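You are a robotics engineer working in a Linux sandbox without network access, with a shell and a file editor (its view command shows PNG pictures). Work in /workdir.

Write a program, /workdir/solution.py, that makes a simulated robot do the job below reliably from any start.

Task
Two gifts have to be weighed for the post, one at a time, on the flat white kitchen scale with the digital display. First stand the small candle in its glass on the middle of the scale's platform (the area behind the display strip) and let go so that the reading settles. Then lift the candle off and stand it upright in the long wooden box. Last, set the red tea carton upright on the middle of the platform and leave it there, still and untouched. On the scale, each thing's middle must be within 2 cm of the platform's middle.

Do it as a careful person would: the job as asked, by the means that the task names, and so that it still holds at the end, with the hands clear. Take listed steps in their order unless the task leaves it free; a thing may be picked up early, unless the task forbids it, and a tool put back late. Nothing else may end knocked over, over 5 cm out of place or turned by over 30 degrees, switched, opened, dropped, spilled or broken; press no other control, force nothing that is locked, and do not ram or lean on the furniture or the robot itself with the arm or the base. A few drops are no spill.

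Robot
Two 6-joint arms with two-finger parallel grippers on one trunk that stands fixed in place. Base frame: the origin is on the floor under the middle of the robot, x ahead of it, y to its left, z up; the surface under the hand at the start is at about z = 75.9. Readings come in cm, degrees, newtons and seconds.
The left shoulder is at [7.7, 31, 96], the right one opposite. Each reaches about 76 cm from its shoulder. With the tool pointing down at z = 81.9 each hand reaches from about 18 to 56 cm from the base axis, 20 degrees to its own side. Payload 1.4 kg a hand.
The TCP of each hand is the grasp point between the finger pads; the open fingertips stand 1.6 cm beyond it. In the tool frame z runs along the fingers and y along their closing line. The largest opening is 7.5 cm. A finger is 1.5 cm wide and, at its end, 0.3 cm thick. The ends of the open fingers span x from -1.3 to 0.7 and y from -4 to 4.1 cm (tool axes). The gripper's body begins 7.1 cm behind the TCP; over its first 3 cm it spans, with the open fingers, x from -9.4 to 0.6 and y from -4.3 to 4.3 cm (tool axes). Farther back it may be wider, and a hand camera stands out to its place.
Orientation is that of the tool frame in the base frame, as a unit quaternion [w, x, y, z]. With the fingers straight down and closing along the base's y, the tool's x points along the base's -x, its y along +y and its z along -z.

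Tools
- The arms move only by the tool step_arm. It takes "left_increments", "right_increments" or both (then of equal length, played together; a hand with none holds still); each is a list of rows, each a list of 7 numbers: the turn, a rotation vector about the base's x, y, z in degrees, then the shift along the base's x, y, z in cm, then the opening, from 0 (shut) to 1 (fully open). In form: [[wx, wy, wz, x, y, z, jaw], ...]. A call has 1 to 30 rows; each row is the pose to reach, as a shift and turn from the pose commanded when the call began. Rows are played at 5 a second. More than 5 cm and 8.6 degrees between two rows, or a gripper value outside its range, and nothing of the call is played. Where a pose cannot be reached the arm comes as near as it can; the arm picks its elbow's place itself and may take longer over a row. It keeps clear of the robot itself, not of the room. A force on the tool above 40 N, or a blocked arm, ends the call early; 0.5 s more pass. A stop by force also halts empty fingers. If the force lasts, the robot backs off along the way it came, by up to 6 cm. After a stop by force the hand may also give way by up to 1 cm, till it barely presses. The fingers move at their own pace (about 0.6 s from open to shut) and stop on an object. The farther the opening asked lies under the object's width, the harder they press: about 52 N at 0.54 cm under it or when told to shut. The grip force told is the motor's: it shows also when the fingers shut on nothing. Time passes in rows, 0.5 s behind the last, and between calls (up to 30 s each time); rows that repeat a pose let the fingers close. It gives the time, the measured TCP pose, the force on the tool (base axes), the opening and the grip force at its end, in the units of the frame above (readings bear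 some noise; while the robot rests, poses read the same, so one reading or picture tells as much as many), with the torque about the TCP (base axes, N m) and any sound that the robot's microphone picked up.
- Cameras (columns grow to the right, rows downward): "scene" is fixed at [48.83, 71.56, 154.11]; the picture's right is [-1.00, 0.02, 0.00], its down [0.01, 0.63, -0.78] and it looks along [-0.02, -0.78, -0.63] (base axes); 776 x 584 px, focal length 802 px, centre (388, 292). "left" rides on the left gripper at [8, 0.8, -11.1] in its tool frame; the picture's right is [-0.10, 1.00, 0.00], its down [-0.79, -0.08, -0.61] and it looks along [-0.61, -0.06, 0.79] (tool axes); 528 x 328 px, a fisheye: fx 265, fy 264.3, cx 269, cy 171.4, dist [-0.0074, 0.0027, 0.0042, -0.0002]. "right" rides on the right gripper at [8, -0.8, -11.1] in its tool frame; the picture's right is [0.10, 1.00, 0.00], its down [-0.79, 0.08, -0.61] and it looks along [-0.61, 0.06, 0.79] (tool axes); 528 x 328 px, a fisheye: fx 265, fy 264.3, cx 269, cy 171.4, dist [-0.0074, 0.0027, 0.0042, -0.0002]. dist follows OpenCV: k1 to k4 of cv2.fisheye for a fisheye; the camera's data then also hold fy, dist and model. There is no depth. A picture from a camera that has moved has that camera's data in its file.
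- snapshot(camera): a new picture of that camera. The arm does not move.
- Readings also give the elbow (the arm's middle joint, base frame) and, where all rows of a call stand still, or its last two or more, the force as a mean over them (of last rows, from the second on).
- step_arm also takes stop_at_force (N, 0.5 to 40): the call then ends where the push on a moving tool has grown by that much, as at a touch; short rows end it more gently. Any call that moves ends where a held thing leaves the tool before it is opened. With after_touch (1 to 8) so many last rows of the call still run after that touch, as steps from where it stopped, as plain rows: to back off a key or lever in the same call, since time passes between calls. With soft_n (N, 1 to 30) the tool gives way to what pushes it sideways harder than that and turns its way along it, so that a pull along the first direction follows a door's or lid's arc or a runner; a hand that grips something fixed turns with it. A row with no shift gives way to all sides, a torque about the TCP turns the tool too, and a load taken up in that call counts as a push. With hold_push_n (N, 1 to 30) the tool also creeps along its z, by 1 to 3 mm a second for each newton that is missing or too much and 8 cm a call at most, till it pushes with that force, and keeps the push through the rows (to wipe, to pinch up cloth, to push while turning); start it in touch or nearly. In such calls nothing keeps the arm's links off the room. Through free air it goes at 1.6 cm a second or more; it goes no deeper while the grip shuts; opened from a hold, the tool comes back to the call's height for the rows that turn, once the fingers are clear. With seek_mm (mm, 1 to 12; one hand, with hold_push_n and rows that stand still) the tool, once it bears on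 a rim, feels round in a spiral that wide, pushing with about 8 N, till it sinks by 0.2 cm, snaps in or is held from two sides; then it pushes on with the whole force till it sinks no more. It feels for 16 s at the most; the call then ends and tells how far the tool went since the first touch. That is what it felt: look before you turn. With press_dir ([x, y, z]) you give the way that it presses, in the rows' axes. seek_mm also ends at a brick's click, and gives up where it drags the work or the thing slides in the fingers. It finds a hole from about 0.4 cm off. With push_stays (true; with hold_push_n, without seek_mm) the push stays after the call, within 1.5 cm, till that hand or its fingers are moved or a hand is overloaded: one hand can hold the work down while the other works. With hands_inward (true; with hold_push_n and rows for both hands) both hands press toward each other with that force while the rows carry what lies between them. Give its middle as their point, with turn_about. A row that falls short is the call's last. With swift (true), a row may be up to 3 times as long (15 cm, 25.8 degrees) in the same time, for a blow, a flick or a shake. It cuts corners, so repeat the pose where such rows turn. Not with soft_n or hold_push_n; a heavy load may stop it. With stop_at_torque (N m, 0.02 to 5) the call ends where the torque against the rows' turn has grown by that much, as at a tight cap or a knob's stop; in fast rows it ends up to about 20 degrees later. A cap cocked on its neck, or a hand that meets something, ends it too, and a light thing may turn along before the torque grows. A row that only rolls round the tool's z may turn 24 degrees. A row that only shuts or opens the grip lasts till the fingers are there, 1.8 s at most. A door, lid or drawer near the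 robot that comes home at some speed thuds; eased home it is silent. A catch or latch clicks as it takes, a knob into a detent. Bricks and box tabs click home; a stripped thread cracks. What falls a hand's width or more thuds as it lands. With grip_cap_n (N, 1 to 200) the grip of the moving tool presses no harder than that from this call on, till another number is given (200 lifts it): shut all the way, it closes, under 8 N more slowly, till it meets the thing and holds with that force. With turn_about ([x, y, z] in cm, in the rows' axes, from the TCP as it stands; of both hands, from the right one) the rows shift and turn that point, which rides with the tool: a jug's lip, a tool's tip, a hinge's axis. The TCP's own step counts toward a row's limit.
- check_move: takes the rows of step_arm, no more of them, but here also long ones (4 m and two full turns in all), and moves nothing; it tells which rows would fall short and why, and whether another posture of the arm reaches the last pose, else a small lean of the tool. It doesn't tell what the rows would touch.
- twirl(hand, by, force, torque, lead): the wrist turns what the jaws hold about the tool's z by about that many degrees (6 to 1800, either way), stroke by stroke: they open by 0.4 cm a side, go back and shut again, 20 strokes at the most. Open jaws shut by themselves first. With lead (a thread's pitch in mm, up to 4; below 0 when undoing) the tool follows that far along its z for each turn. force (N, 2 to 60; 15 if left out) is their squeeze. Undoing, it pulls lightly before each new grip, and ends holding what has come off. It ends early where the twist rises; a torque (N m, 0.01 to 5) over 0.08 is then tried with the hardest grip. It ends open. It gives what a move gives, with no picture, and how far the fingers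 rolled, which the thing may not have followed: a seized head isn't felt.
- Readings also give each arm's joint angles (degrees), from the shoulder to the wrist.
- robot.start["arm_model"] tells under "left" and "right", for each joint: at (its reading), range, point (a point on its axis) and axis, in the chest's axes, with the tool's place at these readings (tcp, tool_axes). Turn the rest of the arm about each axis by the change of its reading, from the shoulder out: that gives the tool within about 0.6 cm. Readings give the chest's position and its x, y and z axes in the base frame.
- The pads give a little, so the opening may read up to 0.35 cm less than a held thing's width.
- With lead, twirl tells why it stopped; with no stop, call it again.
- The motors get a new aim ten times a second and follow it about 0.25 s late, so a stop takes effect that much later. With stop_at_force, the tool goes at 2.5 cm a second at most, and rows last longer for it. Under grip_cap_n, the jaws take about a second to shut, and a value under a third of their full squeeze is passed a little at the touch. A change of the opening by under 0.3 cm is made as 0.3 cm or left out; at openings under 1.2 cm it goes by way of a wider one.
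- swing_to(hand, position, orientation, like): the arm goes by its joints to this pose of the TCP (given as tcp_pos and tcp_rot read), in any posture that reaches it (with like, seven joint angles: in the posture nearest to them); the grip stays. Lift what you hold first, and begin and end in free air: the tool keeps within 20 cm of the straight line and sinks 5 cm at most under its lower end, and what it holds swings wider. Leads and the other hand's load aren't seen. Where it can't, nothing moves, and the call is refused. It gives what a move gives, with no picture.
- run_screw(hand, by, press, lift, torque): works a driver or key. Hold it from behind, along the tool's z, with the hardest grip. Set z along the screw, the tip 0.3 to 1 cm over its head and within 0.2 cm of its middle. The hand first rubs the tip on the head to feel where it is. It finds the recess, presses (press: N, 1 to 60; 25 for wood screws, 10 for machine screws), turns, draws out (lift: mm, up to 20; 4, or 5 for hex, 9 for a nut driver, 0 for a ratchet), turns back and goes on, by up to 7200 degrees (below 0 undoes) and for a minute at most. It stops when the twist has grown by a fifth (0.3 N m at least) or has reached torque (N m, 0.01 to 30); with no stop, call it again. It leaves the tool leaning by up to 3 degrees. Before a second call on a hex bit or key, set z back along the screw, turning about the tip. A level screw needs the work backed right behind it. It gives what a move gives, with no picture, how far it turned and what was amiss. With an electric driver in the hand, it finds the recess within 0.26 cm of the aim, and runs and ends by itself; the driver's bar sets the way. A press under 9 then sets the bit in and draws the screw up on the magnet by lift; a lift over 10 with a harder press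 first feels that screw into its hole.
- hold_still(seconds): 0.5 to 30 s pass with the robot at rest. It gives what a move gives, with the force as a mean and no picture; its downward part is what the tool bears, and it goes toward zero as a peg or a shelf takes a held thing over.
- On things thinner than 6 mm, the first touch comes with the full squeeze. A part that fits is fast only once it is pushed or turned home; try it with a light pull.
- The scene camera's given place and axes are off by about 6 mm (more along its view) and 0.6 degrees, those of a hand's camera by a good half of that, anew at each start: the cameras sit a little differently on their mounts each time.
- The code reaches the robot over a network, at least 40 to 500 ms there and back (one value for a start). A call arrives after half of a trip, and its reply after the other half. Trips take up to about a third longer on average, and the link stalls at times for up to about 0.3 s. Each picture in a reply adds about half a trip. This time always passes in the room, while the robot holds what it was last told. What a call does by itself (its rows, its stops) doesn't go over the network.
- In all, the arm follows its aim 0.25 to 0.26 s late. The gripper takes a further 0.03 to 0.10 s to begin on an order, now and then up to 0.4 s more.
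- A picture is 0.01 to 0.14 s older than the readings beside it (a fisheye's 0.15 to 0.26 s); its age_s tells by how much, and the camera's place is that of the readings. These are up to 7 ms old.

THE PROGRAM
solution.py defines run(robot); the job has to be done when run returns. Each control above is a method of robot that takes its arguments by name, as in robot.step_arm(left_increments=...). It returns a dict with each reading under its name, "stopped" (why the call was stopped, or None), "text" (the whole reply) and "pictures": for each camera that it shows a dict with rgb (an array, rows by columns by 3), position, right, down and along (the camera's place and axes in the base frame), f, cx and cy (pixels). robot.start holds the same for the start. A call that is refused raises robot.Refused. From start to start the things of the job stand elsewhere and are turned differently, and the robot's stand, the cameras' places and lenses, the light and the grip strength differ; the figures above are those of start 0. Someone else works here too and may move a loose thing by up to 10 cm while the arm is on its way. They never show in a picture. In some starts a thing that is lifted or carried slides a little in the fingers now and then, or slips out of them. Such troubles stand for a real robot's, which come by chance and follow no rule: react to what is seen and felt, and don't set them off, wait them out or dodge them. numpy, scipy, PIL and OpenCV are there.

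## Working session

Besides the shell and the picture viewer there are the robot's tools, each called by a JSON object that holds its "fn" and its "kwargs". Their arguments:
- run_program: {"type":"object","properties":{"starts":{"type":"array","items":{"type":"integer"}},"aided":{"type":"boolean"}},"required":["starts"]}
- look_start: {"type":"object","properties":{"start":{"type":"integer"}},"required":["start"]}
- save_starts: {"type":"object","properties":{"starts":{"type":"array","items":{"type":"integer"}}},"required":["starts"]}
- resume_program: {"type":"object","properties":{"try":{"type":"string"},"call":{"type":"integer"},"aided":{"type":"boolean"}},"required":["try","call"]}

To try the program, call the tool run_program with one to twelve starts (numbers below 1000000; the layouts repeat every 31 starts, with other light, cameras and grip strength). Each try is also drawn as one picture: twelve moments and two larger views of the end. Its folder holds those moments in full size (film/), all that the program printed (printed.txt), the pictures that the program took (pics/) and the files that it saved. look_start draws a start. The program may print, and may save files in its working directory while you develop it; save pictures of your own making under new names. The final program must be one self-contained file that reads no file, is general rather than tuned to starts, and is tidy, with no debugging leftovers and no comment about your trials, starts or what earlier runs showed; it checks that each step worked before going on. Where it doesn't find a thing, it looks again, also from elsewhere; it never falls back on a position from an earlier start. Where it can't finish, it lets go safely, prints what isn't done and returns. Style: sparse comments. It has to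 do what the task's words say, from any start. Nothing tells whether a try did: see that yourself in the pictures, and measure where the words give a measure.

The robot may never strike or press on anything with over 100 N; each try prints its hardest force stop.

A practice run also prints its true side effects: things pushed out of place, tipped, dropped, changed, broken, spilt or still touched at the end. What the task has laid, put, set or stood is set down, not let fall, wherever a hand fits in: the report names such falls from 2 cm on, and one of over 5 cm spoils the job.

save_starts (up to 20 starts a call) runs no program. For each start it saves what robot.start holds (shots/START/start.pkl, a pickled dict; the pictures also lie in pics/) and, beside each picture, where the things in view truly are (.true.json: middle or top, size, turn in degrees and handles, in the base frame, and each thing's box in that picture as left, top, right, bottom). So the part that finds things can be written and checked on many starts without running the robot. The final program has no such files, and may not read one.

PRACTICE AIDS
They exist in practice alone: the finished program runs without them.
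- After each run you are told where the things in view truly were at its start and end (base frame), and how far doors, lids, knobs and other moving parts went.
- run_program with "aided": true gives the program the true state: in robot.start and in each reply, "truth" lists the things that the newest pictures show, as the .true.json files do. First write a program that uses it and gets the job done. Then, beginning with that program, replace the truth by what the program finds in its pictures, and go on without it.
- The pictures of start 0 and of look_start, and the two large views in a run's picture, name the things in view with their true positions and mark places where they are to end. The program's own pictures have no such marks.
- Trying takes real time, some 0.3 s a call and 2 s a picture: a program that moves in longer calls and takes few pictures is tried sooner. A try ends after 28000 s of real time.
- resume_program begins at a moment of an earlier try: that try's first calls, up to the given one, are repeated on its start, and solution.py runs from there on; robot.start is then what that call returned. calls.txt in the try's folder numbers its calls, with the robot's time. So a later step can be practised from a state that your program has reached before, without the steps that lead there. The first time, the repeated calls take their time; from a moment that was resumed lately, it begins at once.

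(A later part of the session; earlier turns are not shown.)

{"fn": "run_program", "kwargs": {"starts": [500,501,502,503,504,505,506,507,508,509,510,511]}}

```text
start 500: the program ran to its end; ended at 148 s after 41 calls; force stops 0; side effects: jar candle was dragged, not carried; picture: runs/028_start500/film.png
truly, at the start (base frame, cm): jar candle middle [76.9, 11.1, 80.1], turned -135.0 degrees; kitchen scale pan top [57.8, -3.0, 77.8], turned -45.0 degrees; peg box top [31.2, 11.6, 76.7], turned -29.0 degrees; tea box middle [70.0, -19.1, 79.9], turned -135.0 degrees; peg box middle [31.2, 11.6, 80.5], turned -29.0 degrees; kitchen scale tare button middle [54.4, -14.2, 77.9], slid to -0.0 (shut 0.0, open 0.2); kitchen scale middle [56.6, -4.2, 76.9], turned -45.0 degrees; wad of napkins middle [76.2, 22.7, 83.6], turned -95.0 degrees; wad of napkins middle [77.9, 22.2, 84.0], turned -95.0 degrees; napkin holder middle [77.1, 22.6, 81.8], turned -95.0 degrees
truly, at the end (base frame, cm): jar candle middle [82.6, 9.4, 80.1], turned -136.0 degrees; kitchen scale pan top [57.8, -3.0, 77.8], turned -45.0 degrees; peg box top [31.2, 11.6, 76.7], turned -29.0 degrees; tea box middle [70.0, -19.1, 79.9], turned -135.0 degrees
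truly, parts that move: kitchen scale tare button slides from 0 (shut) to 2 (open) mm: -0 at the start, -0 to -0 on the way, -0 at the end; table lamp switch turns from 0 (shut) to 50 (open) degrees: 50 at the start, 50 to 50 on the way, 50 at the end
Setback: something has been moved
Setback: no arm can take the candle to the scale
Setback: no arm can take the candle to the scale
Setback: no arm can take the candle to the scale
Giving up: no arm can take the candle to the scale
Not done: the candle on the scale
Not done: the candle in the box
Not done: the carton on the scale

start 501: the program ran to its end; ended at 255 s after 99 calls; force stops 0; side effects: none; picture: runs/028_start501/film.png
truly, at the start (base frame, cm): jar candle middle [71.2, -16.8, 80.1], turned 135.0 degrees; kitchen scale pan top [57.1, 2.3, 77.8], turned -135.0 degrees; tea box middle [41.0, -9.9, 79.9], turned 135.0 degrees; kitchen scale tare button middle [45.9, 5.7, 77.9], slid to -0.0 (shut 0.0, open 0.2); kitchen scale middle [55.9, 3.5, 76.9], turned -135.0 degrees
truly, at the end (base frame, cm): jar candle middle [70.5, 26.2, 80.0], turned 173.0 degrees; tea box middle [57.2, 2.3, 81.7], turned -178.0 degrees
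truly, parts that move: kitchen scale tare button slides from 0 (shut) to 2 (open) mm: -0 at the start, -0 to -0 on the way, -0 at the end; table lamp switch turns from 0 (shut) to 50 (open) degrees: 50 at the start, 50 to 50 on the way, 50 at the end
Setback: something has been moved

start 502: the program ran to its end; ended at 256 s after 122 calls; force stops 0; side effects: none; picture: runs/028_start502/film.png
truly, at the start (base frame, cm): jar candle middle [73.3, 7.6, 80.1], turned -135.0 degrees; kitchen scale pan top [54.3, -6.5, 77.8], turned -45.0 degrees; peg box top [30.5, 2.1, 76.7], turned 47.0 degrees; tea box middle [66.5, -22.6, 79.9], turned -135.0 degrees; kitchen scale tare button middle [50.8, -17.7, 77.9], slid to -0.0 (shut 0.0, open 0.2); peg box middle [30.5, 2.1, 80.5], turned 47.0 degrees; kitchen scale middle [53.0, -7.8, 76.9], turned -45.0 degrees
truly, at the end (base frame, cm): jar candle middle [32.6, 4.4, 80.0], turned 113.0 degrees; kitchen scale pan top [54.3, -6.5, 77.8], turned -45.0 degrees; tea box middle [54.6, -6.3, 81.7], turned 176.0 degrees
truly, parts that move: kitchen scale tare button slides from 0 (shut) to 2 (open) mm: -0 at the start, -0 to -0 on the way, -0 at the end; table lamp switch turns from 0 (shut) to 50 (open) degrees: 50 at the start, 50 to 50 on the way, 50 at the end
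Setback: stopped in row 5 (left hand): the held thing left the tool; the commanded pose is now the measured one
Setback: something has been moved

start 503: the program ran to its end; ended at 269 s after 101 calls; force stops 0; side effects: none; picture: runs/028_start503/film.png
truly, at the start (base frame, cm): jar candle middle [69.8, 11.1, 80.1], turned -135.0 degrees; kitchen scale pan top [52.0, -3.8, 77.8], turned -45.0 degrees; peg box top [32.5, 9.7, 76.7], turned 109.0 degrees; tea box middle [62.9, -19.1, 79.9], turned -135.0 degrees; kitchen scale tare button middle [48.6, -15.1, 77.9], slid to -0.0 (shut 0.0, open 0.2); peg box middle [32.5, 9.7, 80.5], turned 109.0 degrees; kitchen scale middle [50.8, -5.1, 76.9], turned -45.0 degrees
truly, at the end (base frame, cm): jar candle middle [32.3, 9.2, 80.0], turned 128.0 degrees; kitchen scale pan top [52.0, -3.8, 77.8], turned -45.0 degrees; peg box top [32.5, 9.7, 76.7], turned 109.0 degrees; tea box middle [52.3, -4.0, 81.7], turned -90.0 degrees
truly, parts that move: kitchen scale tare button slides from 0 (shut) to 2 (open) mm: -0 at the start, -0 to -0 on the way, -0 at the end; table lamp switch turns from 0 (shut) to 50 (open) degrees: 50 at the start, 50 to 50 on the way, 50 at the end

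start 504: the program ran to its end; ended at 228 s after 102 calls; force stops 0; side effects: none; picture: runs/028_start504/film.png
truly, at the start (base frame, cm): jar candle middle [76.9, 11.1, 80.1], turned -135.0 degrees; kitchen scale pan top [57.8, -3.0, 77.8], turned -45.0 degrees; peg box top [29.8, 12.4, 76.7], turned 112.0 degrees; tea box middle [70.0, -19.1, 79.9], turned -135.0 degrees; peg box middle [29.8, 12.4, 80.5], turned 112.0 degrees; kitchen scale tare button middle [54.4, -14.2, 77.9], slid to -0.0 (shut 0.0, open 0.2); kitchen scale middle [56.6, -4.2, 76.9], turned -45.0 degrees
truly, at the end (base frame, cm): jar candle middle [30.7, 9.2, 80.0], turned -150.0 degrees; kitchen scale pan top [57.8, -3.0, 77.8], turned -45.0 degrees; peg box top [29.8, 12.4, 76.7], turned 111.0 degrees; tea box middle [58.0, -3.0, 81.7], turned 178.0 degrees
truly, parts that move: kitchen scale tare button slides from 0 (shut) to 2 (open) mm: -0 at the start, -0 to -0 on the way, -0 at the end; table lamp switch turns from 0 (shut) to 50 (open) degrees: 50 at the start, 50 to 50 on the way, 50 at the end
Setback: something has been moved

start 505: the program ran to its end; ended at 409 s after 193 calls; force stops 0; side effects: none; picture: runs/028_start505/film.png
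truly, at the start (base frame, cm): jar candle middle [71.2, -16.8, 80.1], turned 135.0 degrees; kitchen scale pan top [57.1, 2.3, 77.8], turned -135.0 degrees; peg box top [70.6, 31.7, 76.7], turned -110.0 degrees; tea box middle [41.0, -9.9, 79.9], turned 135.0 degrees; kitchen scale tare button middle [45.9, 5.7, 77.9], slid to -0.0 (shut 0.0, open 0.2); kitchen scale middle [55.9, 3.5, 76.9], turned -135.0 degrees; peg box middle [70.6, 31.7, 80.5], turned -110.0 degrees; table pepper shaker middle [60.0, -21.8, 81.0], turned 135.0 degrees; table salt shaker middle [63.3, -26.5, 81.0], turned 135.0 degrees
truly, at the end (base frame, cm): jar candle middle [69.9, 29.1, 80.0], turned -161.0 degrees; tea box middle [57.1, 2.1, 81.7], turned -178.0 degrees
truly, parts that move: kitchen scale tare button slides from 0 (shut) to 2 (open) mm: -0 at the start, -0 to -0 on the way, -0 at the end; table lamp switch turns from 0 (shut) to 50 (open) degrees: 50 at the start, 50 to 50 on the way, 50 at the end
Setback: stopped in row 10 (right hand): the held thing left the tool; the commanded pose is now the measured one
Setback: stopped in row 7 (left hand): the held thing left the tool; the commanded pose is now the measured one
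Setback: stopped in row 11 (left hand): the held thing left the tool; the commanded pose is now the measured one
Setback: stopped in row 6 (left hand): the held thing left the tool; the commanded pose is now the measured one
Setback: stopped in row 6 (left hand): the held thing left the tool; the commanded pose is now the measured one

start 506: the program ran to its end; ended at 209 s after 94 calls; force stops 0; side effects: none; picture: runs/028_start506/film.png
truly, at the start (base frame, cm): jar candle middle [71.2, -16.8, 80.1], turned 135.0 degrees; kitchen scale pan top [57.1, 2.3, 77.8], turned -135.0 degrees; peg box top [72.0, 27.2, 76.7], turned 39.0 degrees; tea box middle [41.0, -9.9, 79.9], turned 135.0 degrees; kitchen scale tare button middle [45.9, 5.7, 77.9], slid to -0.0 (shut 0.0, open 0.2); kitchen scale middle [55.9, 3.5, 76.9], turned -135.0 degrees; table salt shaker middle [63.3, -26.5, 81.0], turned 135.0 degrees; table pepper shaker middle [60.0, -21.8, 81.0], turned 135.0 degrees
truly, at the end (base frame, cm): jar candle middle [68.7, 23.4, 80.0], turned 170.0 degrees; tea box middle [57.2, 2.2, 81.7], turned -178.0 degrees
truly, parts that move: kitchen scale tare button slides from 0 (shut) to 2 (open) mm: -0 at the start, -0 to -0 on the way, -0 at the end; table lamp switch turns from 0 (shut) to 50 (open) degrees: 50 at the start, 50 to 50 on the way, 50 at the end

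start 507: the program ran to its end; ended at 220 s after 94 calls; force stops 0; side effects: none; picture: runs/028_start507/film.png
truly, at the start (base frame, cm): jar candle middle [73.3, 7.6, 80.1], turned -135.0 degrees; kitchen scale pan top [54.3, -6.5, 77.8], turned -45.0 degrees; peg box top [30.4, 1.8, 76.7], turned 47.0 degrees; tea box middle [66.5, -22.6, 79.9], turned -135.0 degrees; peg box middle [30.4, 1.8, 80.5], turned 47.0 degrees; kitchen scale tare button middle [50.8, -17.7, 77.9], slid to -0.0 (shut 0.0, open 0.2); kitchen scale middle [53.0, -7.8, 76.9], turned -45.0 degrees; wad of napkins middle [72.7, 19.2, 83.6], turned -95.0 degrees; wad of napkins middle [74.4, 18.6, 84.0], turned -95.0 degrees; napkin holder middle [73.5, 19.1, 81.8], turned -95.0 degrees
truly, at the end (base frame, cm): jar candle middle [30.5, 1.6, 80.0], turned 110.0 degrees; kitchen scale pan top [54.3, -6.5, 77.8], turned -45.0 degrees; peg box top [30.4, 1.8, 76.7], turned 47.0 degrees; tea box middle [54.4, -6.4, 81.7], turned 176.0 degrees
truly, parts that move: kitchen scale tare button slides from 0 (shut) to 2 (open) mm: -0 at the start, -0 to -0 on the way, -0 at the end; table lamp switch turns from 0 (shut) to 50 (open) degrees: 50 at the start, 50 to 50 on the way, 50 at the end

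start 508: the program ran to its end; ended at 325 s after 152 calls; force stops 0; side effects: none; picture: runs/028_start508/film.png
truly, at the start (base frame, cm): jar candle middle [71.2, -16.8, 80.1], turned 135.0 degrees; kitchen scale pan top [57.1, 2.3, 77.8], turned -135.0 degrees; peg box top [70.9, 31.4, 76.7], turned -97.0 degrees; tea box middle [41.0, -9.9, 79.9], turned 135.0 degrees; table pepper shaker middle [60.0, -21.8, 81.0], turned 135.0 degrees; kitchen scale tare button middle [45.9, 5.7, 77.9], slid to -0.0 (shut 0.0, open 0.2); table salt shaker middle [63.3, -26.5, 81.0], turned 135.0 degrees; kitchen scale middle [55.9, 3.5, 76.9], turned -135.0 degrees; battery table lamp middle [72.8, -29.7, 89.8], turned 135.0 degrees; oval tray middle [74.2, -22.6, 76.4], turned -175.0 degrees; table lamp switch middle [74.7, -27.8, 79.3], turned to 50.0 degrees (shut 0.0, open 50.0)
truly, at the end (base frame, cm): jar candle middle [71.8, 34.6, 80.0], turned -93.0 degrees; kitchen scale pan top [57.1, 2.3, 77.8], turned -135.0 degrees; tea box middle [57.1, 2.3, 81.7], turned -179.0 degrees
truly, parts that move: kitchen scale tare button slides from 0 (shut) to 2 (open) mm: -0 at the start, -0 to -0 on the way, -0 at the end; table lamp switch turns from 0 (shut) to 50 (open) degrees: 50 at the start, 50 to 50 on the way, 50 at the end
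Setback: stopped in row 5 (right hand): the held thing left the tool; the commanded pose is now the measured one
Setback: something has been moved
Setback: stopped in row 6 (left hand): the held thing left the tool; the commanded pose is now the measured one
Setback: stopped in row 6 (left hand): the held thing left the tool; the commanded pose is now the measured one

start 509: the program ran to its end; ended at 296 s after 156 calls; force stops 0; side effects: none; picture: runs/028_start509/film.png
truly, at the start (base frame, cm): jar candle middle [73.3, 7.6, 80.1], turned -135.0 degrees; kitchen scale pan top [54.3, -6.5, 77.8], turned -45.0 degrees; peg box top [32.0, 5.2, 76.7], turned 134.0 degrees; tea box middle [66.5, -22.6, 79.9], turned -135.0 degrees; peg box middle [32.0, 5.2, 80.5], turned 134.0 degrees; kitchen scale tare button middle [50.8, -17.7, 77.9], slid to -0.0 (shut 0.0, open 0.2); kitchen scale middle [53.0, -7.8, 76.9], turned -45.0 degrees; wad of napkins middle [72.7, 19.2, 83.6], turned -95.0 degrees; wad of napkins middle [74.3, 18.6, 84.0], turned -95.0 degrees; napkin holder middle [73.5, 19.1, 81.8], turned -95.0 degrees
truly, at the end (base frame, cm): jar candle middle [31.6, 4.8, 80.0], turned 173.0 degrees; kitchen scale pan top [54.3, -6.5, 77.8], turned -45.0 degrees; tea box middle [55.3, -7.0, 81.7], turned -95.0 degrees
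truly, parts that move: kitchen scale tare button slides from 0 (shut) to 2 (open) mm: -0 at the start, -0 to -0 on the way, -0 at the end; table lamp switch turns from 0 (shut) to 50 (open) degrees: 50 at the start, 50 to 50 on the way, 50 at the end
Setback: the place is out of reach
Setback: something has been moved
Setback: stopped in row 6 (right hand): the held thing left the tool; the commanded pose is now the measured one

start 510: the program ran to its end; ended at 512 s after 211 calls; force stops 0; side effects: tea box tipped; picture: runs/028_start510/film.png
truly, at the start (base frame, cm): jar candle middle [71.2, -16.8, 80.1], turned 135.0 degrees; kitchen scale pan top [57.1, 2.3, 77.8], turned -135.0 degrees; peg box top [68.8, 32.9, 76.7], turned -146.0 degrees; tea box middle [41.0, -9.9, 79.9], turned 135.0 degrees; kitchen scale tare button middle [45.9, 5.7, 77.9], slid to -0.0 (shut 0.0, open 0.2); kitchen scale middle [55.9, 3.5, 76.9], turned -135.0 degrees; table salt shaker middle [63.3, -26.5, 81.0], turned 135.0 degrees; table pepper shaker middle [60.0, -21.8, 81.0], turned 135.0 degrees
truly, at the end (base frame, cm): jar candle middle [66.3, 31.2, 80.0], turned 136.0 degrees; kitchen scale pan top [57.7, 3.1, 77.8], turned -130.0 degrees; peg box top [68.8, 32.9, 76.7], turned -146.0 degrees; tea box middle [50.2, -6.4, 80.6], turned 155.0 degrees
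truly, parts that move: kitchen scale tare button slides from 0 (shut) to 2 (open) mm: -0 at the start, -0 to -0 on the way, -0 at the end; table lamp switch turns from 0 (shut) to 50 (open) degrees: 50 at the start, 50 to 50 on the way, 50 at the end
Setback: something has been moved
Setback: stopped in row 3 (left hand): the held thing left the tool; the commanded pose is now the measured one
Setback: stopped in row 27 (left hand): the held thing left the tool; the commanded pose is now the measured one
Setback: something has been moved
Setback: the carton is not where it was
Setback: the carton is not where it was
Setback: the carton is not where it was
Setback: the carton is not where it was
Setback: the carton is not where it was
Setback: the carton is not where it was
Giving up: the carton is not where it was
Not done: the carton on the scale

start 511: the program ran to its end; ended at 264 s after 107 calls; force stops 0; side effects: none; picture: runs/028_start511/film.png
truly, at the start (base frame, cm): jar candle middle [73.3, 7.6, 80.1], turned -135.0 degrees; kitchen scale pan top [54.3, -6.5, 77.8], turned -45.0 degrees; peg box top [32.1, 7.4, 76.7], turned 180.0 degrees; tea box middle [66.5, -22.6, 79.9], turned -135.0 degrees; peg box middle [32.1, 7.4, 80.5], turned 180.0 degrees; kitchen scale tare button middle [50.8, -17.7, 77.9], slid to -0.0 (shut 0.0, open 0.2); kitchen scale middle [53.0, -7.8, 76.9], turned -45.0 degrees
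truly, at the end (base frame, cm): jar candle middle [32.0, 7.2, 80.0], turned -81.0 degrees; kitchen scale pan top [54.3, -6.5, 77.8], turned -45.0 degrees; peg box top [32.1, 7.4, 76.7], turned 180.0 degrees; tea box middle [54.3, -6.5, 81.7], turned 175.0 degrees
truly, parts that move: kitchen scale tare button slides from 0 (shut) to 2 (open) mm: -0 at the start, -0 to -0 on the way, -0 at the end; table lamp switch turns from 0 (shut) to 50 (open) degrees: 50 at the start, 50 to 50 on the way, 50 at the end
Setback: something has been moved
```

View /workdir/runs/028_start510/film.png

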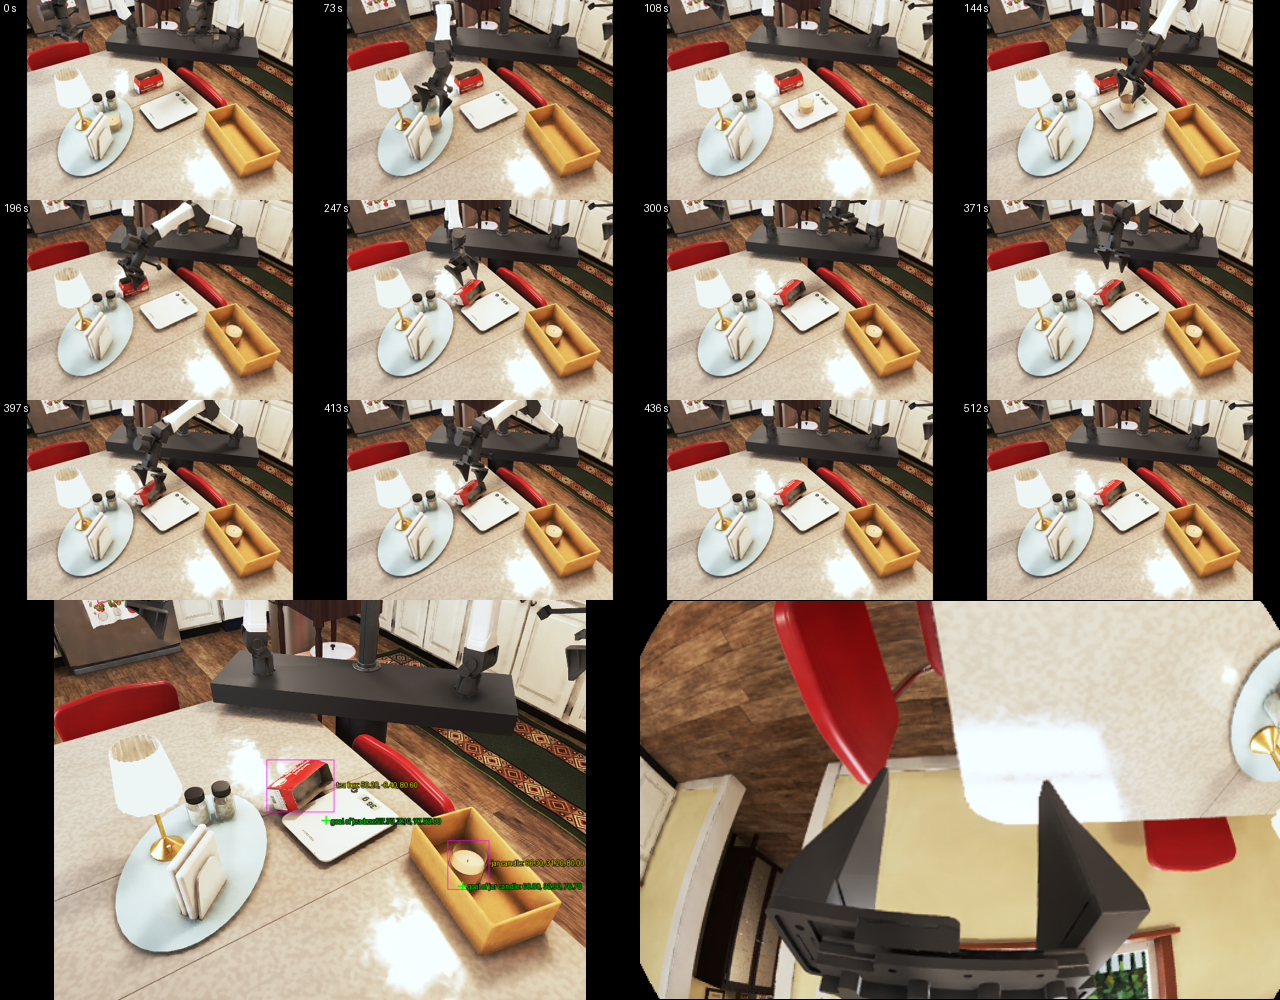

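```bash
cd /workdir; cp solution.py /tmp/final_028.py; cp -r src /tmp/src_028; ls runs/028_start510/pics | grep png | tr '\n' ' '; echo; sed -n 66,135p runs/028_start510/calls.txt | tr '\n' ';'; echo; python dev/ev.py runs/00[7-9]_* runs/01[0-8]_* runs/026_* 2>/dev/null | grep -B0 -A0 'step_arm candle\|==' | awk '/==/{r=$2} /step_arm candle/{print r, $0}' | grep '\[7[0-9.]*, -\?[0-9.]*, 80.1\] ->' | cut -c1-140
```

```text
000_left.png 000_right.png 000_scene.png 004_scene.png 006_left.png 009_left.png 013_right.png 015_right.png 020_right.png 021_scene.png 023_right.png 026_right.png 028_right.png 032_right.png 033_scene.png 036_right.png 037_scene.png 045_right.png 046_scene.png 050_right.png 051_scene.png 054_left.png 055_scene.png 057_left.png 060_left.png 062_left.png 066_left.png 067_scene.png 070_left.png 071_scene.png 078_left.png 080_left.png 081_scene.png 083_left.png 084_scene.png 085_left.png 086_scene.png 088_left.png 089_scene.png 091_left.png 095_left.png 098_left.png 101_left.png 102_scene.png 104_left.png 105_scene.png 111_left.png 112_scene.png 114_left.png 115_scene.png 119_right.png 120_scene.png 122_right.png 123_right.png 124_scene.png 129_right.png 130_right.png 131_scene.png 133_right.png 134_scene.png 135_right.png 136_scene.png 138_right.png 139_scene.png 141_right.png 142_scene.png 145_left.png 146_scene.png 147_left.png 148_scene.png 150_left.png 151_scene.png 153_left.png 154_scene.png 156_scene.png 158_left.png 160_left.png 163_right.png 166_right.png 170_left.png 171_scene.png 172_left.png 173_scene.png 175_left.png 176_scene.png 178_left.png 179_left.png 180_scene.png 185_left.png 190_left.png 191_left.png 192_scene.png 194_left.png 195_scene.png 197_left.png 198_scene.png 200_left.png 201_left.png 202_scene.png 204_left.png 205_scene.png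 207_left.png 208_scene.png 210_left.png 211_scene.png 213_scene.png 215_left.png 217_left.png 220_right.png 222_right.png 226_left.png 227_scene.png 229_left.png 230_left.png 231_scene.png 
66 175.1 s step_arm;67 175.3 s snapshot;68 175.6 s snapshot;69 177.4 s snapshot;70 177.7 s snapshot;71 182.4 s step_arm;72 182.6 s snapshot;73 183.0 s snapshot;74 186.9 s step_arm;75 187.2 s snapshot;76 190.1 s step_arm;77 191.2 s step_arm;78 192.4 s step_arm;79 192.6 s snapshot;80 195.5 s step_arm;81 195.7 s snapshot;82 198.7 s step_arm;83 200.6 s step_arm;84 200.8 s snapshot;85 201.2 s snapshot;86 205.3 s step_arm;87 205.5 s snapshot;88 205.8 s snapshot;89 215.6 s step_arm;90 216.7 s step_arm;91 219.0 s step_arm;92 222.4 s step_arm;93 222.6 s snapshot;94 223.0 s snapshot;95 228.5 s step_arm;96 228.7 s snapshot;97 229.1 s snapshot;98 236.0 s step_arm;99 241.2 s step_arm;100 241.4 s snapshot;101 241.8 s snapshot;102 245.5 s step_arm;103 245.7 s snapshot;104 247.1 s snapshot;105 247.4 s snapshot;106 250.4 s step_arm;107 251.6 s step_arm;108 252.7 s step_arm;109 253.8 s step_arm;110 254.0 s snapshot;111 255.3 s snapshot;112 255.7 s snapshot;113 263.5 s step_arm;114 263.7 s snapshot;115 264.1 s snapshot;116 266.0 s snapshot;117 266.3 s snapshot;118 271.7 s step_arm;119 271.9 s snapshot;120 272.3 s snapshot;121 277.1 s step_arm;122 277.3 s snapshot;123 277.6 s snapshot;124 285.2 s step_arm;125 291.2 s step_arm;126 291.4 s snapshot;127 291.8 s snapshot;128 293.8 s snapshot;129 294.1 s snapshot;130 299.7 s step_arm;131 299.9 s snapshot;132 300.2 s snapshot;133 304.7 s step_arm;134 304.9 s snapshot;135 305.2 s snapshot;
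010_start22    27 step_arm candle [73.4, 7.5, 80.1] -> [72.6, 8.3, 80.1] dyaw -17.0 tilt 0 
010_start22    83 step_arm candle [72.8, 8.2, 80.1] -> [73.4, 8.0, 80.1] dyaw -8.0 tilt 0 
011_start22    14 step_arm candle [73.3, 7.6, 80.1] -> [74.0, 4.6, 80.1] dyaw 0.0 tilt 0 
011_start59    32 step_arm candle [73.5, 7.8, 80.1] -> [72.7, 8.0, 80.1] dyaw 4.0 tilt 0 
013_start0    17 step_arm candle [73.3, 7.6, 80.1] -> [71.8, 5.0, 80.1] dyaw 0.0 tilt 0 
013_start6    14 step_arm candle [73.3, 7.6, 80.1] -> [73.3, 1.6, 80.1] dyaw -1.0 tilt 0 
015_start10    77 step_arm candle [70.9, 25.2, 80.1] -> [73.0, 25.0, 80.3] dyaw 0.0 tilt 5 held
015_start25    82 step_arm candle [73.6, 27.8, 80.1] -> [76.0, 28.1, 80.3] dyaw 3.0 tilt 7 held
015_start4    14 step_arm candle [76.9, 11.1, 80.1] -> [76.0, 5.0, 80.1] dyaw -1.0 tilt 0 
026_start349    14 step_arm candle [76.9, 11.1, 80.1] -> [82.3, 8.7, 80.1] dyaw 0.0 tilt 0 
```

```bash
cd /workdir; ls; ls src dev; wc -l src/*.py solution.py; ls runs | tail -30; cmp solution.py /tmp/final_028.py && echo same
```

```text
__pycache__
dev
mont.py
pics
runs
shots
solution.py
src
start0
dev:
base.py
build.sh
cam.py
dims.py
e1.py
e2.py
e3.py
ev.py
final.sh
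fit0.py
kin.py
lag.py
lib.py
margins.py
mk.sh
new.py
replay.py
s.sh
sub.py
surveys.py
tail.py
tr.py

src:
a_geometry.py
b_shapes.py
c_camera.py
d_kin.py
e_world.py
f_arm.py
g_plan.py
h_job.py
   148 src/a_geometry.py
   202 src/b_shapes.py
   100 src/c_camera.py
   121 src/d_kin.py
   444 src/e_world.py
   124 src/f_arm.py
   295 src/g_plan.py
   310 src/h_job.py
  1729 solution.py
  3473 total
026_start121
026_start303
026_start308
026_start339
026_start349
026_start364
026_start370
026_start398
026_start408
026_start410
027_start0
027_start1
027_start10
027_start2
027_start3
027_start5
027_start8
027_start9
028_start500
028_start501
028_start502
028_start503
028_start504
028_start505
028_start506
028_start507
028_start508
028_start509
028_start510
028_start511
same
```

```bash
cd /workdir; cat src/h_job.py
```

```text
# ---------------------------------------------------------------- the job

STEPS = (("candle", "scale"), ("candle", "box"), ("carton", "scale"))
NEEDED = ("scale", "box", "carton", "candle") #DEV
PARK_AZIMUTH = 55
SETBACKS_ALLOWED, DEAD_ENDS_ALLOWED = 10, 3
BRISK, GENTLE, SLOW = 3.5, 1.2, 0.8
ON_MIDDLE = 1.2
SETTLING_S = 4


class Job:
    def __init__(self, robot):
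        self.robot = robot
        self.arms = {side: Arm(robot, side) for side in SIDES}
        self.world = World(self.arms)
        self.left_to_do = list(STEPS)
        self.side = "left"
        self.views = []
        self.taken_from = self.taken_width = None
        self.retakes = 0

    # ------------------------------------------------------------ moving the arm at work

    @property
    def arm(self):
        return self.arms[self.side]

    def tool(self):
        return self.world.tool(self.side)

    def planner(self):
        return Planner(self.world, self.side)

    def go(self, path, speed, **options):
        if not self.arm.chain.can_follow(path[-1:]):
            raise Setback("the place is out of reach")
        self.arm.follow(paced(self.arm.chain, self.arm.q, path, speed), **options)

    def travel(self, goal):
        if np.abs(goal - self.arm.q).max() > 2:
            self.go(self.planner().travel(goal), BRISK)

    def face(self, point, pitch, aside=0):
        azimuth = bearing(point[:2] - self.arm.chain.base[:2]) + aside * SIDES[self.side]
        self.travel(self.planner().tucked(azimuth, pitch))

    def park(self, sides=SIDES):
        for self.side in sides:
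            self.travel(self.planner().tucked(PARK_AZIMUTH * SIDES[self.side]))

    def reach(self, pose, within=None, **options):
        """Go straight to a pose; within gives the errors allowed along the tool's axes."""
        self.go(self.planner().straight(self.tool(), pose), SLOW, **options)
        for _ in range(3 if within else 0):
            off = pose.pos - self.tool().pos
            if np.all(np.abs(off @ pose.rot) < within):
                break
            self.arm.correct(off)

    # ------------------------------------------------------------ looking

    def picture(self, camera):
        if camera in self.arms:
            return self.world.view(camera, self.arms[camera].picture())
        return self.world.view(camera, self.robot.snapshot(camera=camera)["pictures"][camera])

    def look(self, watched=(), scene=False):
        self.views = [self.picture(camera) for camera in [self.side] + ["scene"] * scene]
        seen = self.world.update(self.views, watched)
        report(self, self.views) #DEV
        return seen

    def survey(self, needed):
        """Find all things and calibrate both arms, looking from further places while something is missing."""
        self.park()
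        views = [self.picture("scene")]
        for aside in (0, 30, -30):
            for self.side in SIDES:
                for pitch in (10, 38):
                    self.face(TABLE_AREA[0], pitch, aside)
                    views.append(self.picture(self.side))
                self.park([self.side])
            self.world.survey(views)
            report(self, views) #DEV
            if len(self.world.things) == len(KINDS):
                return
        for name in needed:
            if name not in self.world.things:
                raise NoWay(f"the {name} cannot be found")

    def locate(self, name, goal):
        """See where a thing stands now that the hand is off it, from farther back if need be."""
        for pitch in (None, 10, 38):
            if pitch:
                self.face(self.world.pose(name).pos, pitch)
            self.world.belief.loosen(name, NUDGE_SPREAD)
            if name in self.look((name, goal), scene=True):
                return
        self.survey((name, goal))

    def spots(self, goal):
        """Where a thing may be stood, each place with its cost."""
        pose = self.world.pose(goal)
        if goal == "scale":
            return [(pose.place(PLATFORM_MIDDLE), 0)]
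        return [(pose.place([x, 0, BOX_FLOOR]), (x / 7) ** 2) for x in (0, -3, 3, -6, 6)]

    def is_at(self, name, goal):
        place = self.world.pose(goal).local(self.world.pose(name).pos)[:2]
        if goal == "scale":
            return length(place - PLATFORM_MIDDLE[:2]) < ON_MIDDLE
        return bool(np.all(np.abs(place) < np.subtract(BOX_INSIDE, CANDLE_RADIUS - 1)))

    # ------------------------------------------------------------ picking up

    def close_in(self, name, grasp):
        """Bring the open fingers round a thing, measuring it afresh at each step."""
        world = self.world
        planned = {other: world.pose(other) for other in world.things}
        self.travel(world.readings_for(self.side, grasp.stop(name, planned[name]).backed(APPROACH)))
        was_in = False
        for step in range(12):
            world.belief.loosen(name, NUDGE_SPREAD)
            seen = step > 0 and name in self.look([name]) or name in self.look([name], scene=True)
            if not seen and (step == 0 or world.in_view(self.views, name)):
                raise Setback(f"the {name} is not where it was")
            if any(length(world.pose(other).pos - pose.pos) > 2 for other, pose in planned.items()):
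                raise Setback("something has been moved")
            stop = grasp.stop(name, world.pose(name))
            off = self.tool().local(stop.pose.pos)
            note("off", off) #DEV
            short = (self.tool().pos - world.pose(name).pos) @ way_out(heading(stop.pose), 0)
            if np.all(np.abs(off) < (0.6, 0.4, 0.6)) and (name == "carton" or short < 0.9):
                return stop
            askew, blocked = abs(off[1]) > 0.1 + 0.03 * step, was_in and length(off) > 1
            was_in = length(off) < 4 and not (askew or blocked)
            if was_in:
                self.reach(stop.pose, in_touch=True)
            elif length(off) < 7.5:
                self.reach(stop.backed(3), within=(0.5, 0.1, 0.5))
            else:
                self.reach(stop.backed(6), within=(0.6, 0.3, 0.6))
        raise Setback(f"the fingers do not get round the {name}")

    def holds(self, name):
        narrowest, widest = GIFTS[name].widths
        return self.arm.squeeze > 2 and narrowest < self.arm.opening < widest

    def check_hold(self, name):
        if not self.holds(name) or abs(self.arm.opening - self.taken_width) > 0.35:
            raise Setback(f"the {name} does not sit in the fingers")

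    def find_in_fingers(self, name):
        self.world.attach(name, self.side, SLID_SPREAD)
        return name in self.look(scene=True)

    def pick(self, name, grasp):
        self.park([side for side in SIDES if side != grasp.side])
        self.side = grasp.side
        stop = self.close_in(name, grasp)
        self.arm.shut(GIFTS[name].squeeze)
        self.taken_from, self.taken_width = self.world.pose(name).pos, self.arm.opening
        self.check_hold(name)
        self.world.attach(name, self.side)
        self.reach(self.tool().shifted(1.5 * UP + stop.away), load=GIFTS[name].weight)
        self.check_hold(name)
        self.look(scene=True)

    # ------------------------------------------------------------ setting down

    def hover(self, name, spots):
        """Carry the held thing over the best of the spots; gives that spot and the tool's turn there."""
        planner, held = self.planner(), self.world.grip(name)
        stop = planner.placing(name, spots, held)
        if stop.cost == np.inf:
            raise NoWay(f"there is no room to set the {name} down")
        spot = stop.pose.place(held.pos)
        self.go(planner.carry(name, stop.pose.shifted(UP * planner.height_to_clear(spot))), GIFTS[name].speed)
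        self.check_hold(name)
        return Pose(spot, stop.pose.rot)

    def bring(self, name, goal):
        """Carry the held thing over its place and measure both again from there."""
        world = self.world
        before = world.pose(goal)
        target = self.hover(name, self.spots(goal))
        world.belief.loosen(name, HELD_SPREAD)
        seen = self.look([goal], scene=True)
        if goal not in seen:
            raise NoWay(f"the {goal} is not where it was")
        if length(world.pose(goal).pos - before.pos) > 1.5:
            raise Setback(f"the {goal} has been moved")
        if name not in seen and self.find_in_fingers(name):
            raise Setback(f"the {name} has shifted in the fingers")
        return Pose(world.pose(goal).place(before.local(target.pos)), target.rot)

    def below(self, name):
        """The spot right under the held thing, and the tool's present turn."""
        foot = self.world.pose(name).pos
        return Pose(np.r_[foot[:2], self.world.ground(name, foot[:2])], self.tool().rot)

    def set_down(self, name, target):
        """Lower the held thing till its support has the weight, then let go."""
        pose = target.shifted(-target.rot @ self.world.grip(name).pos)
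        if self.tool().pos[2] > pose.pos[2] + 0.8:
            self.reach(pose.shifted(0.8 * UP), within=(0.4, 0.3, 0.4))
            self.check_hold(name)
        for depth in (0.5, 1.1, 1.7, 2.3):
            self.reach(pose.shifted(-depth * UP), load=0, in_touch=True)
            note("down", depth, self.tool().pos - pose.pos) #DEV
            if self.tool().pos[2] - pose.pos[2] > 0.3 - depth:
                break
        self.retakes = 0
        self.let_go(name)

    def let_go(self, name):
        if name in self.world.holder:
            self.world.stand(name, self.world.pose(name))
        self.arm.open()
        planner = self.planner()
        if planner.clearance([self.tool()], planner.hand, without=["robot"])[0] < 3:
            self.go(planner.withdrawal(), GENTLE)

    # ------------------------------------------------------------ the steps

    def recover(self, name, goal, setback):
        """Get back to a known state: the thing either stands free or hangs measured in the fingers."""
        if name in self.world.holder and self.holds(name):
            self.taken_width = self.arm.opening
            self.find_in_fingers(name)
            if self.planner().can_stand(name, self.below(name).pos):
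                self.set_down(name, self.below(name))
            elif isinstance(setback, NoWay):
                self.set_down(name, self.hover(name, [(self.taken_from, 0)]))
            else:
                return
        else:
            if name in self.world.holder:
                self.retakes = 2  # it has slipped out: even where it fell into its place, it is stood anew
            self.let_go(name)
        if isinstance(setback, NoWay):
            self.survey((name, goal))
        elif name in self.world.things:
            self.locate(name, goal)

    def attempt(self, name, goal):
        world = self.world
        if name not in world.things or goal not in world.things:
            self.survey((name, goal))
        if name not in world.holder and (self.retakes > 0 or not self.is_at(name, goal)):
            self.retakes -= 1
            grasp = plan_move(world, name, self.spots(goal))
            if grasp is None:
                raise NoWay(f"no arm can take the {name} to the {goal}")
            self.pick(name, grasp)
        if name in world.holder:
            self.set_down(name, self.bring(name, goal))
            self.locate(name, goal)
        if goal == "scale" and self.is_at(name, goal):
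            self.park()
            self.robot.hold_still(seconds=SETTLING_S)
            self.look(scene=True)
        if not self.is_at(name, goal):
            raise Setback(f"the {name} does not stand where it should")

    def transfer(self, name, goal):
        """Move a thing onto the scale or into the box, starting over after each setback."""
        setbacks = []
        while len(setbacks) < SETBACKS_ALLOWED and sum(isinstance(s, NoWay) for s in setbacks) < DEAD_ENDS_ALLOWED:
            try:
                if setbacks:
                    self.recover(name, goal, setbacks[-1])
                return self.attempt(name, goal)
            except Setback as setback:
                print(f"Setback: {setback}")
                note(f"AGAIN {setback}") #DEV
                setbacks.append(setback)
        raise setbacks[-1]

    def do(self):
        for name, goal in STEPS:
            self.transfer(name, goal)
            self.left_to_do.pop(0)

    def finish(self):
        """Stand down whatever is still held, and take the hands away."""
        name = self.left_to_do[0][0] if self.left_to_do else None
        if name in self.world.holder and self.holds(name):
            self.taken_width = self.arm.opening
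            with suppress(Setback):
                self.set_down(name, self.hover(name, [(self.taken_from, 0)]))
        if name in self.world.holder and self.holds(name):
            with suppress(Setback):
                self.set_down(name, self.below(name))
        with suppress(Setback):
            self.let_go(name)
            self.park()


def run(robot):
    job = Job(robot)
    try:
        job.do()
    except (Setback, np.linalg.LinAlgError) as reason:
        print(f"Giving up: {reason}")
    finally:
        job.finish()
    for name, goal in job.left_to_do:
        print(f"Not done: the {name} {'on the scale' if goal == 'scale' else 'in the box'}")
```

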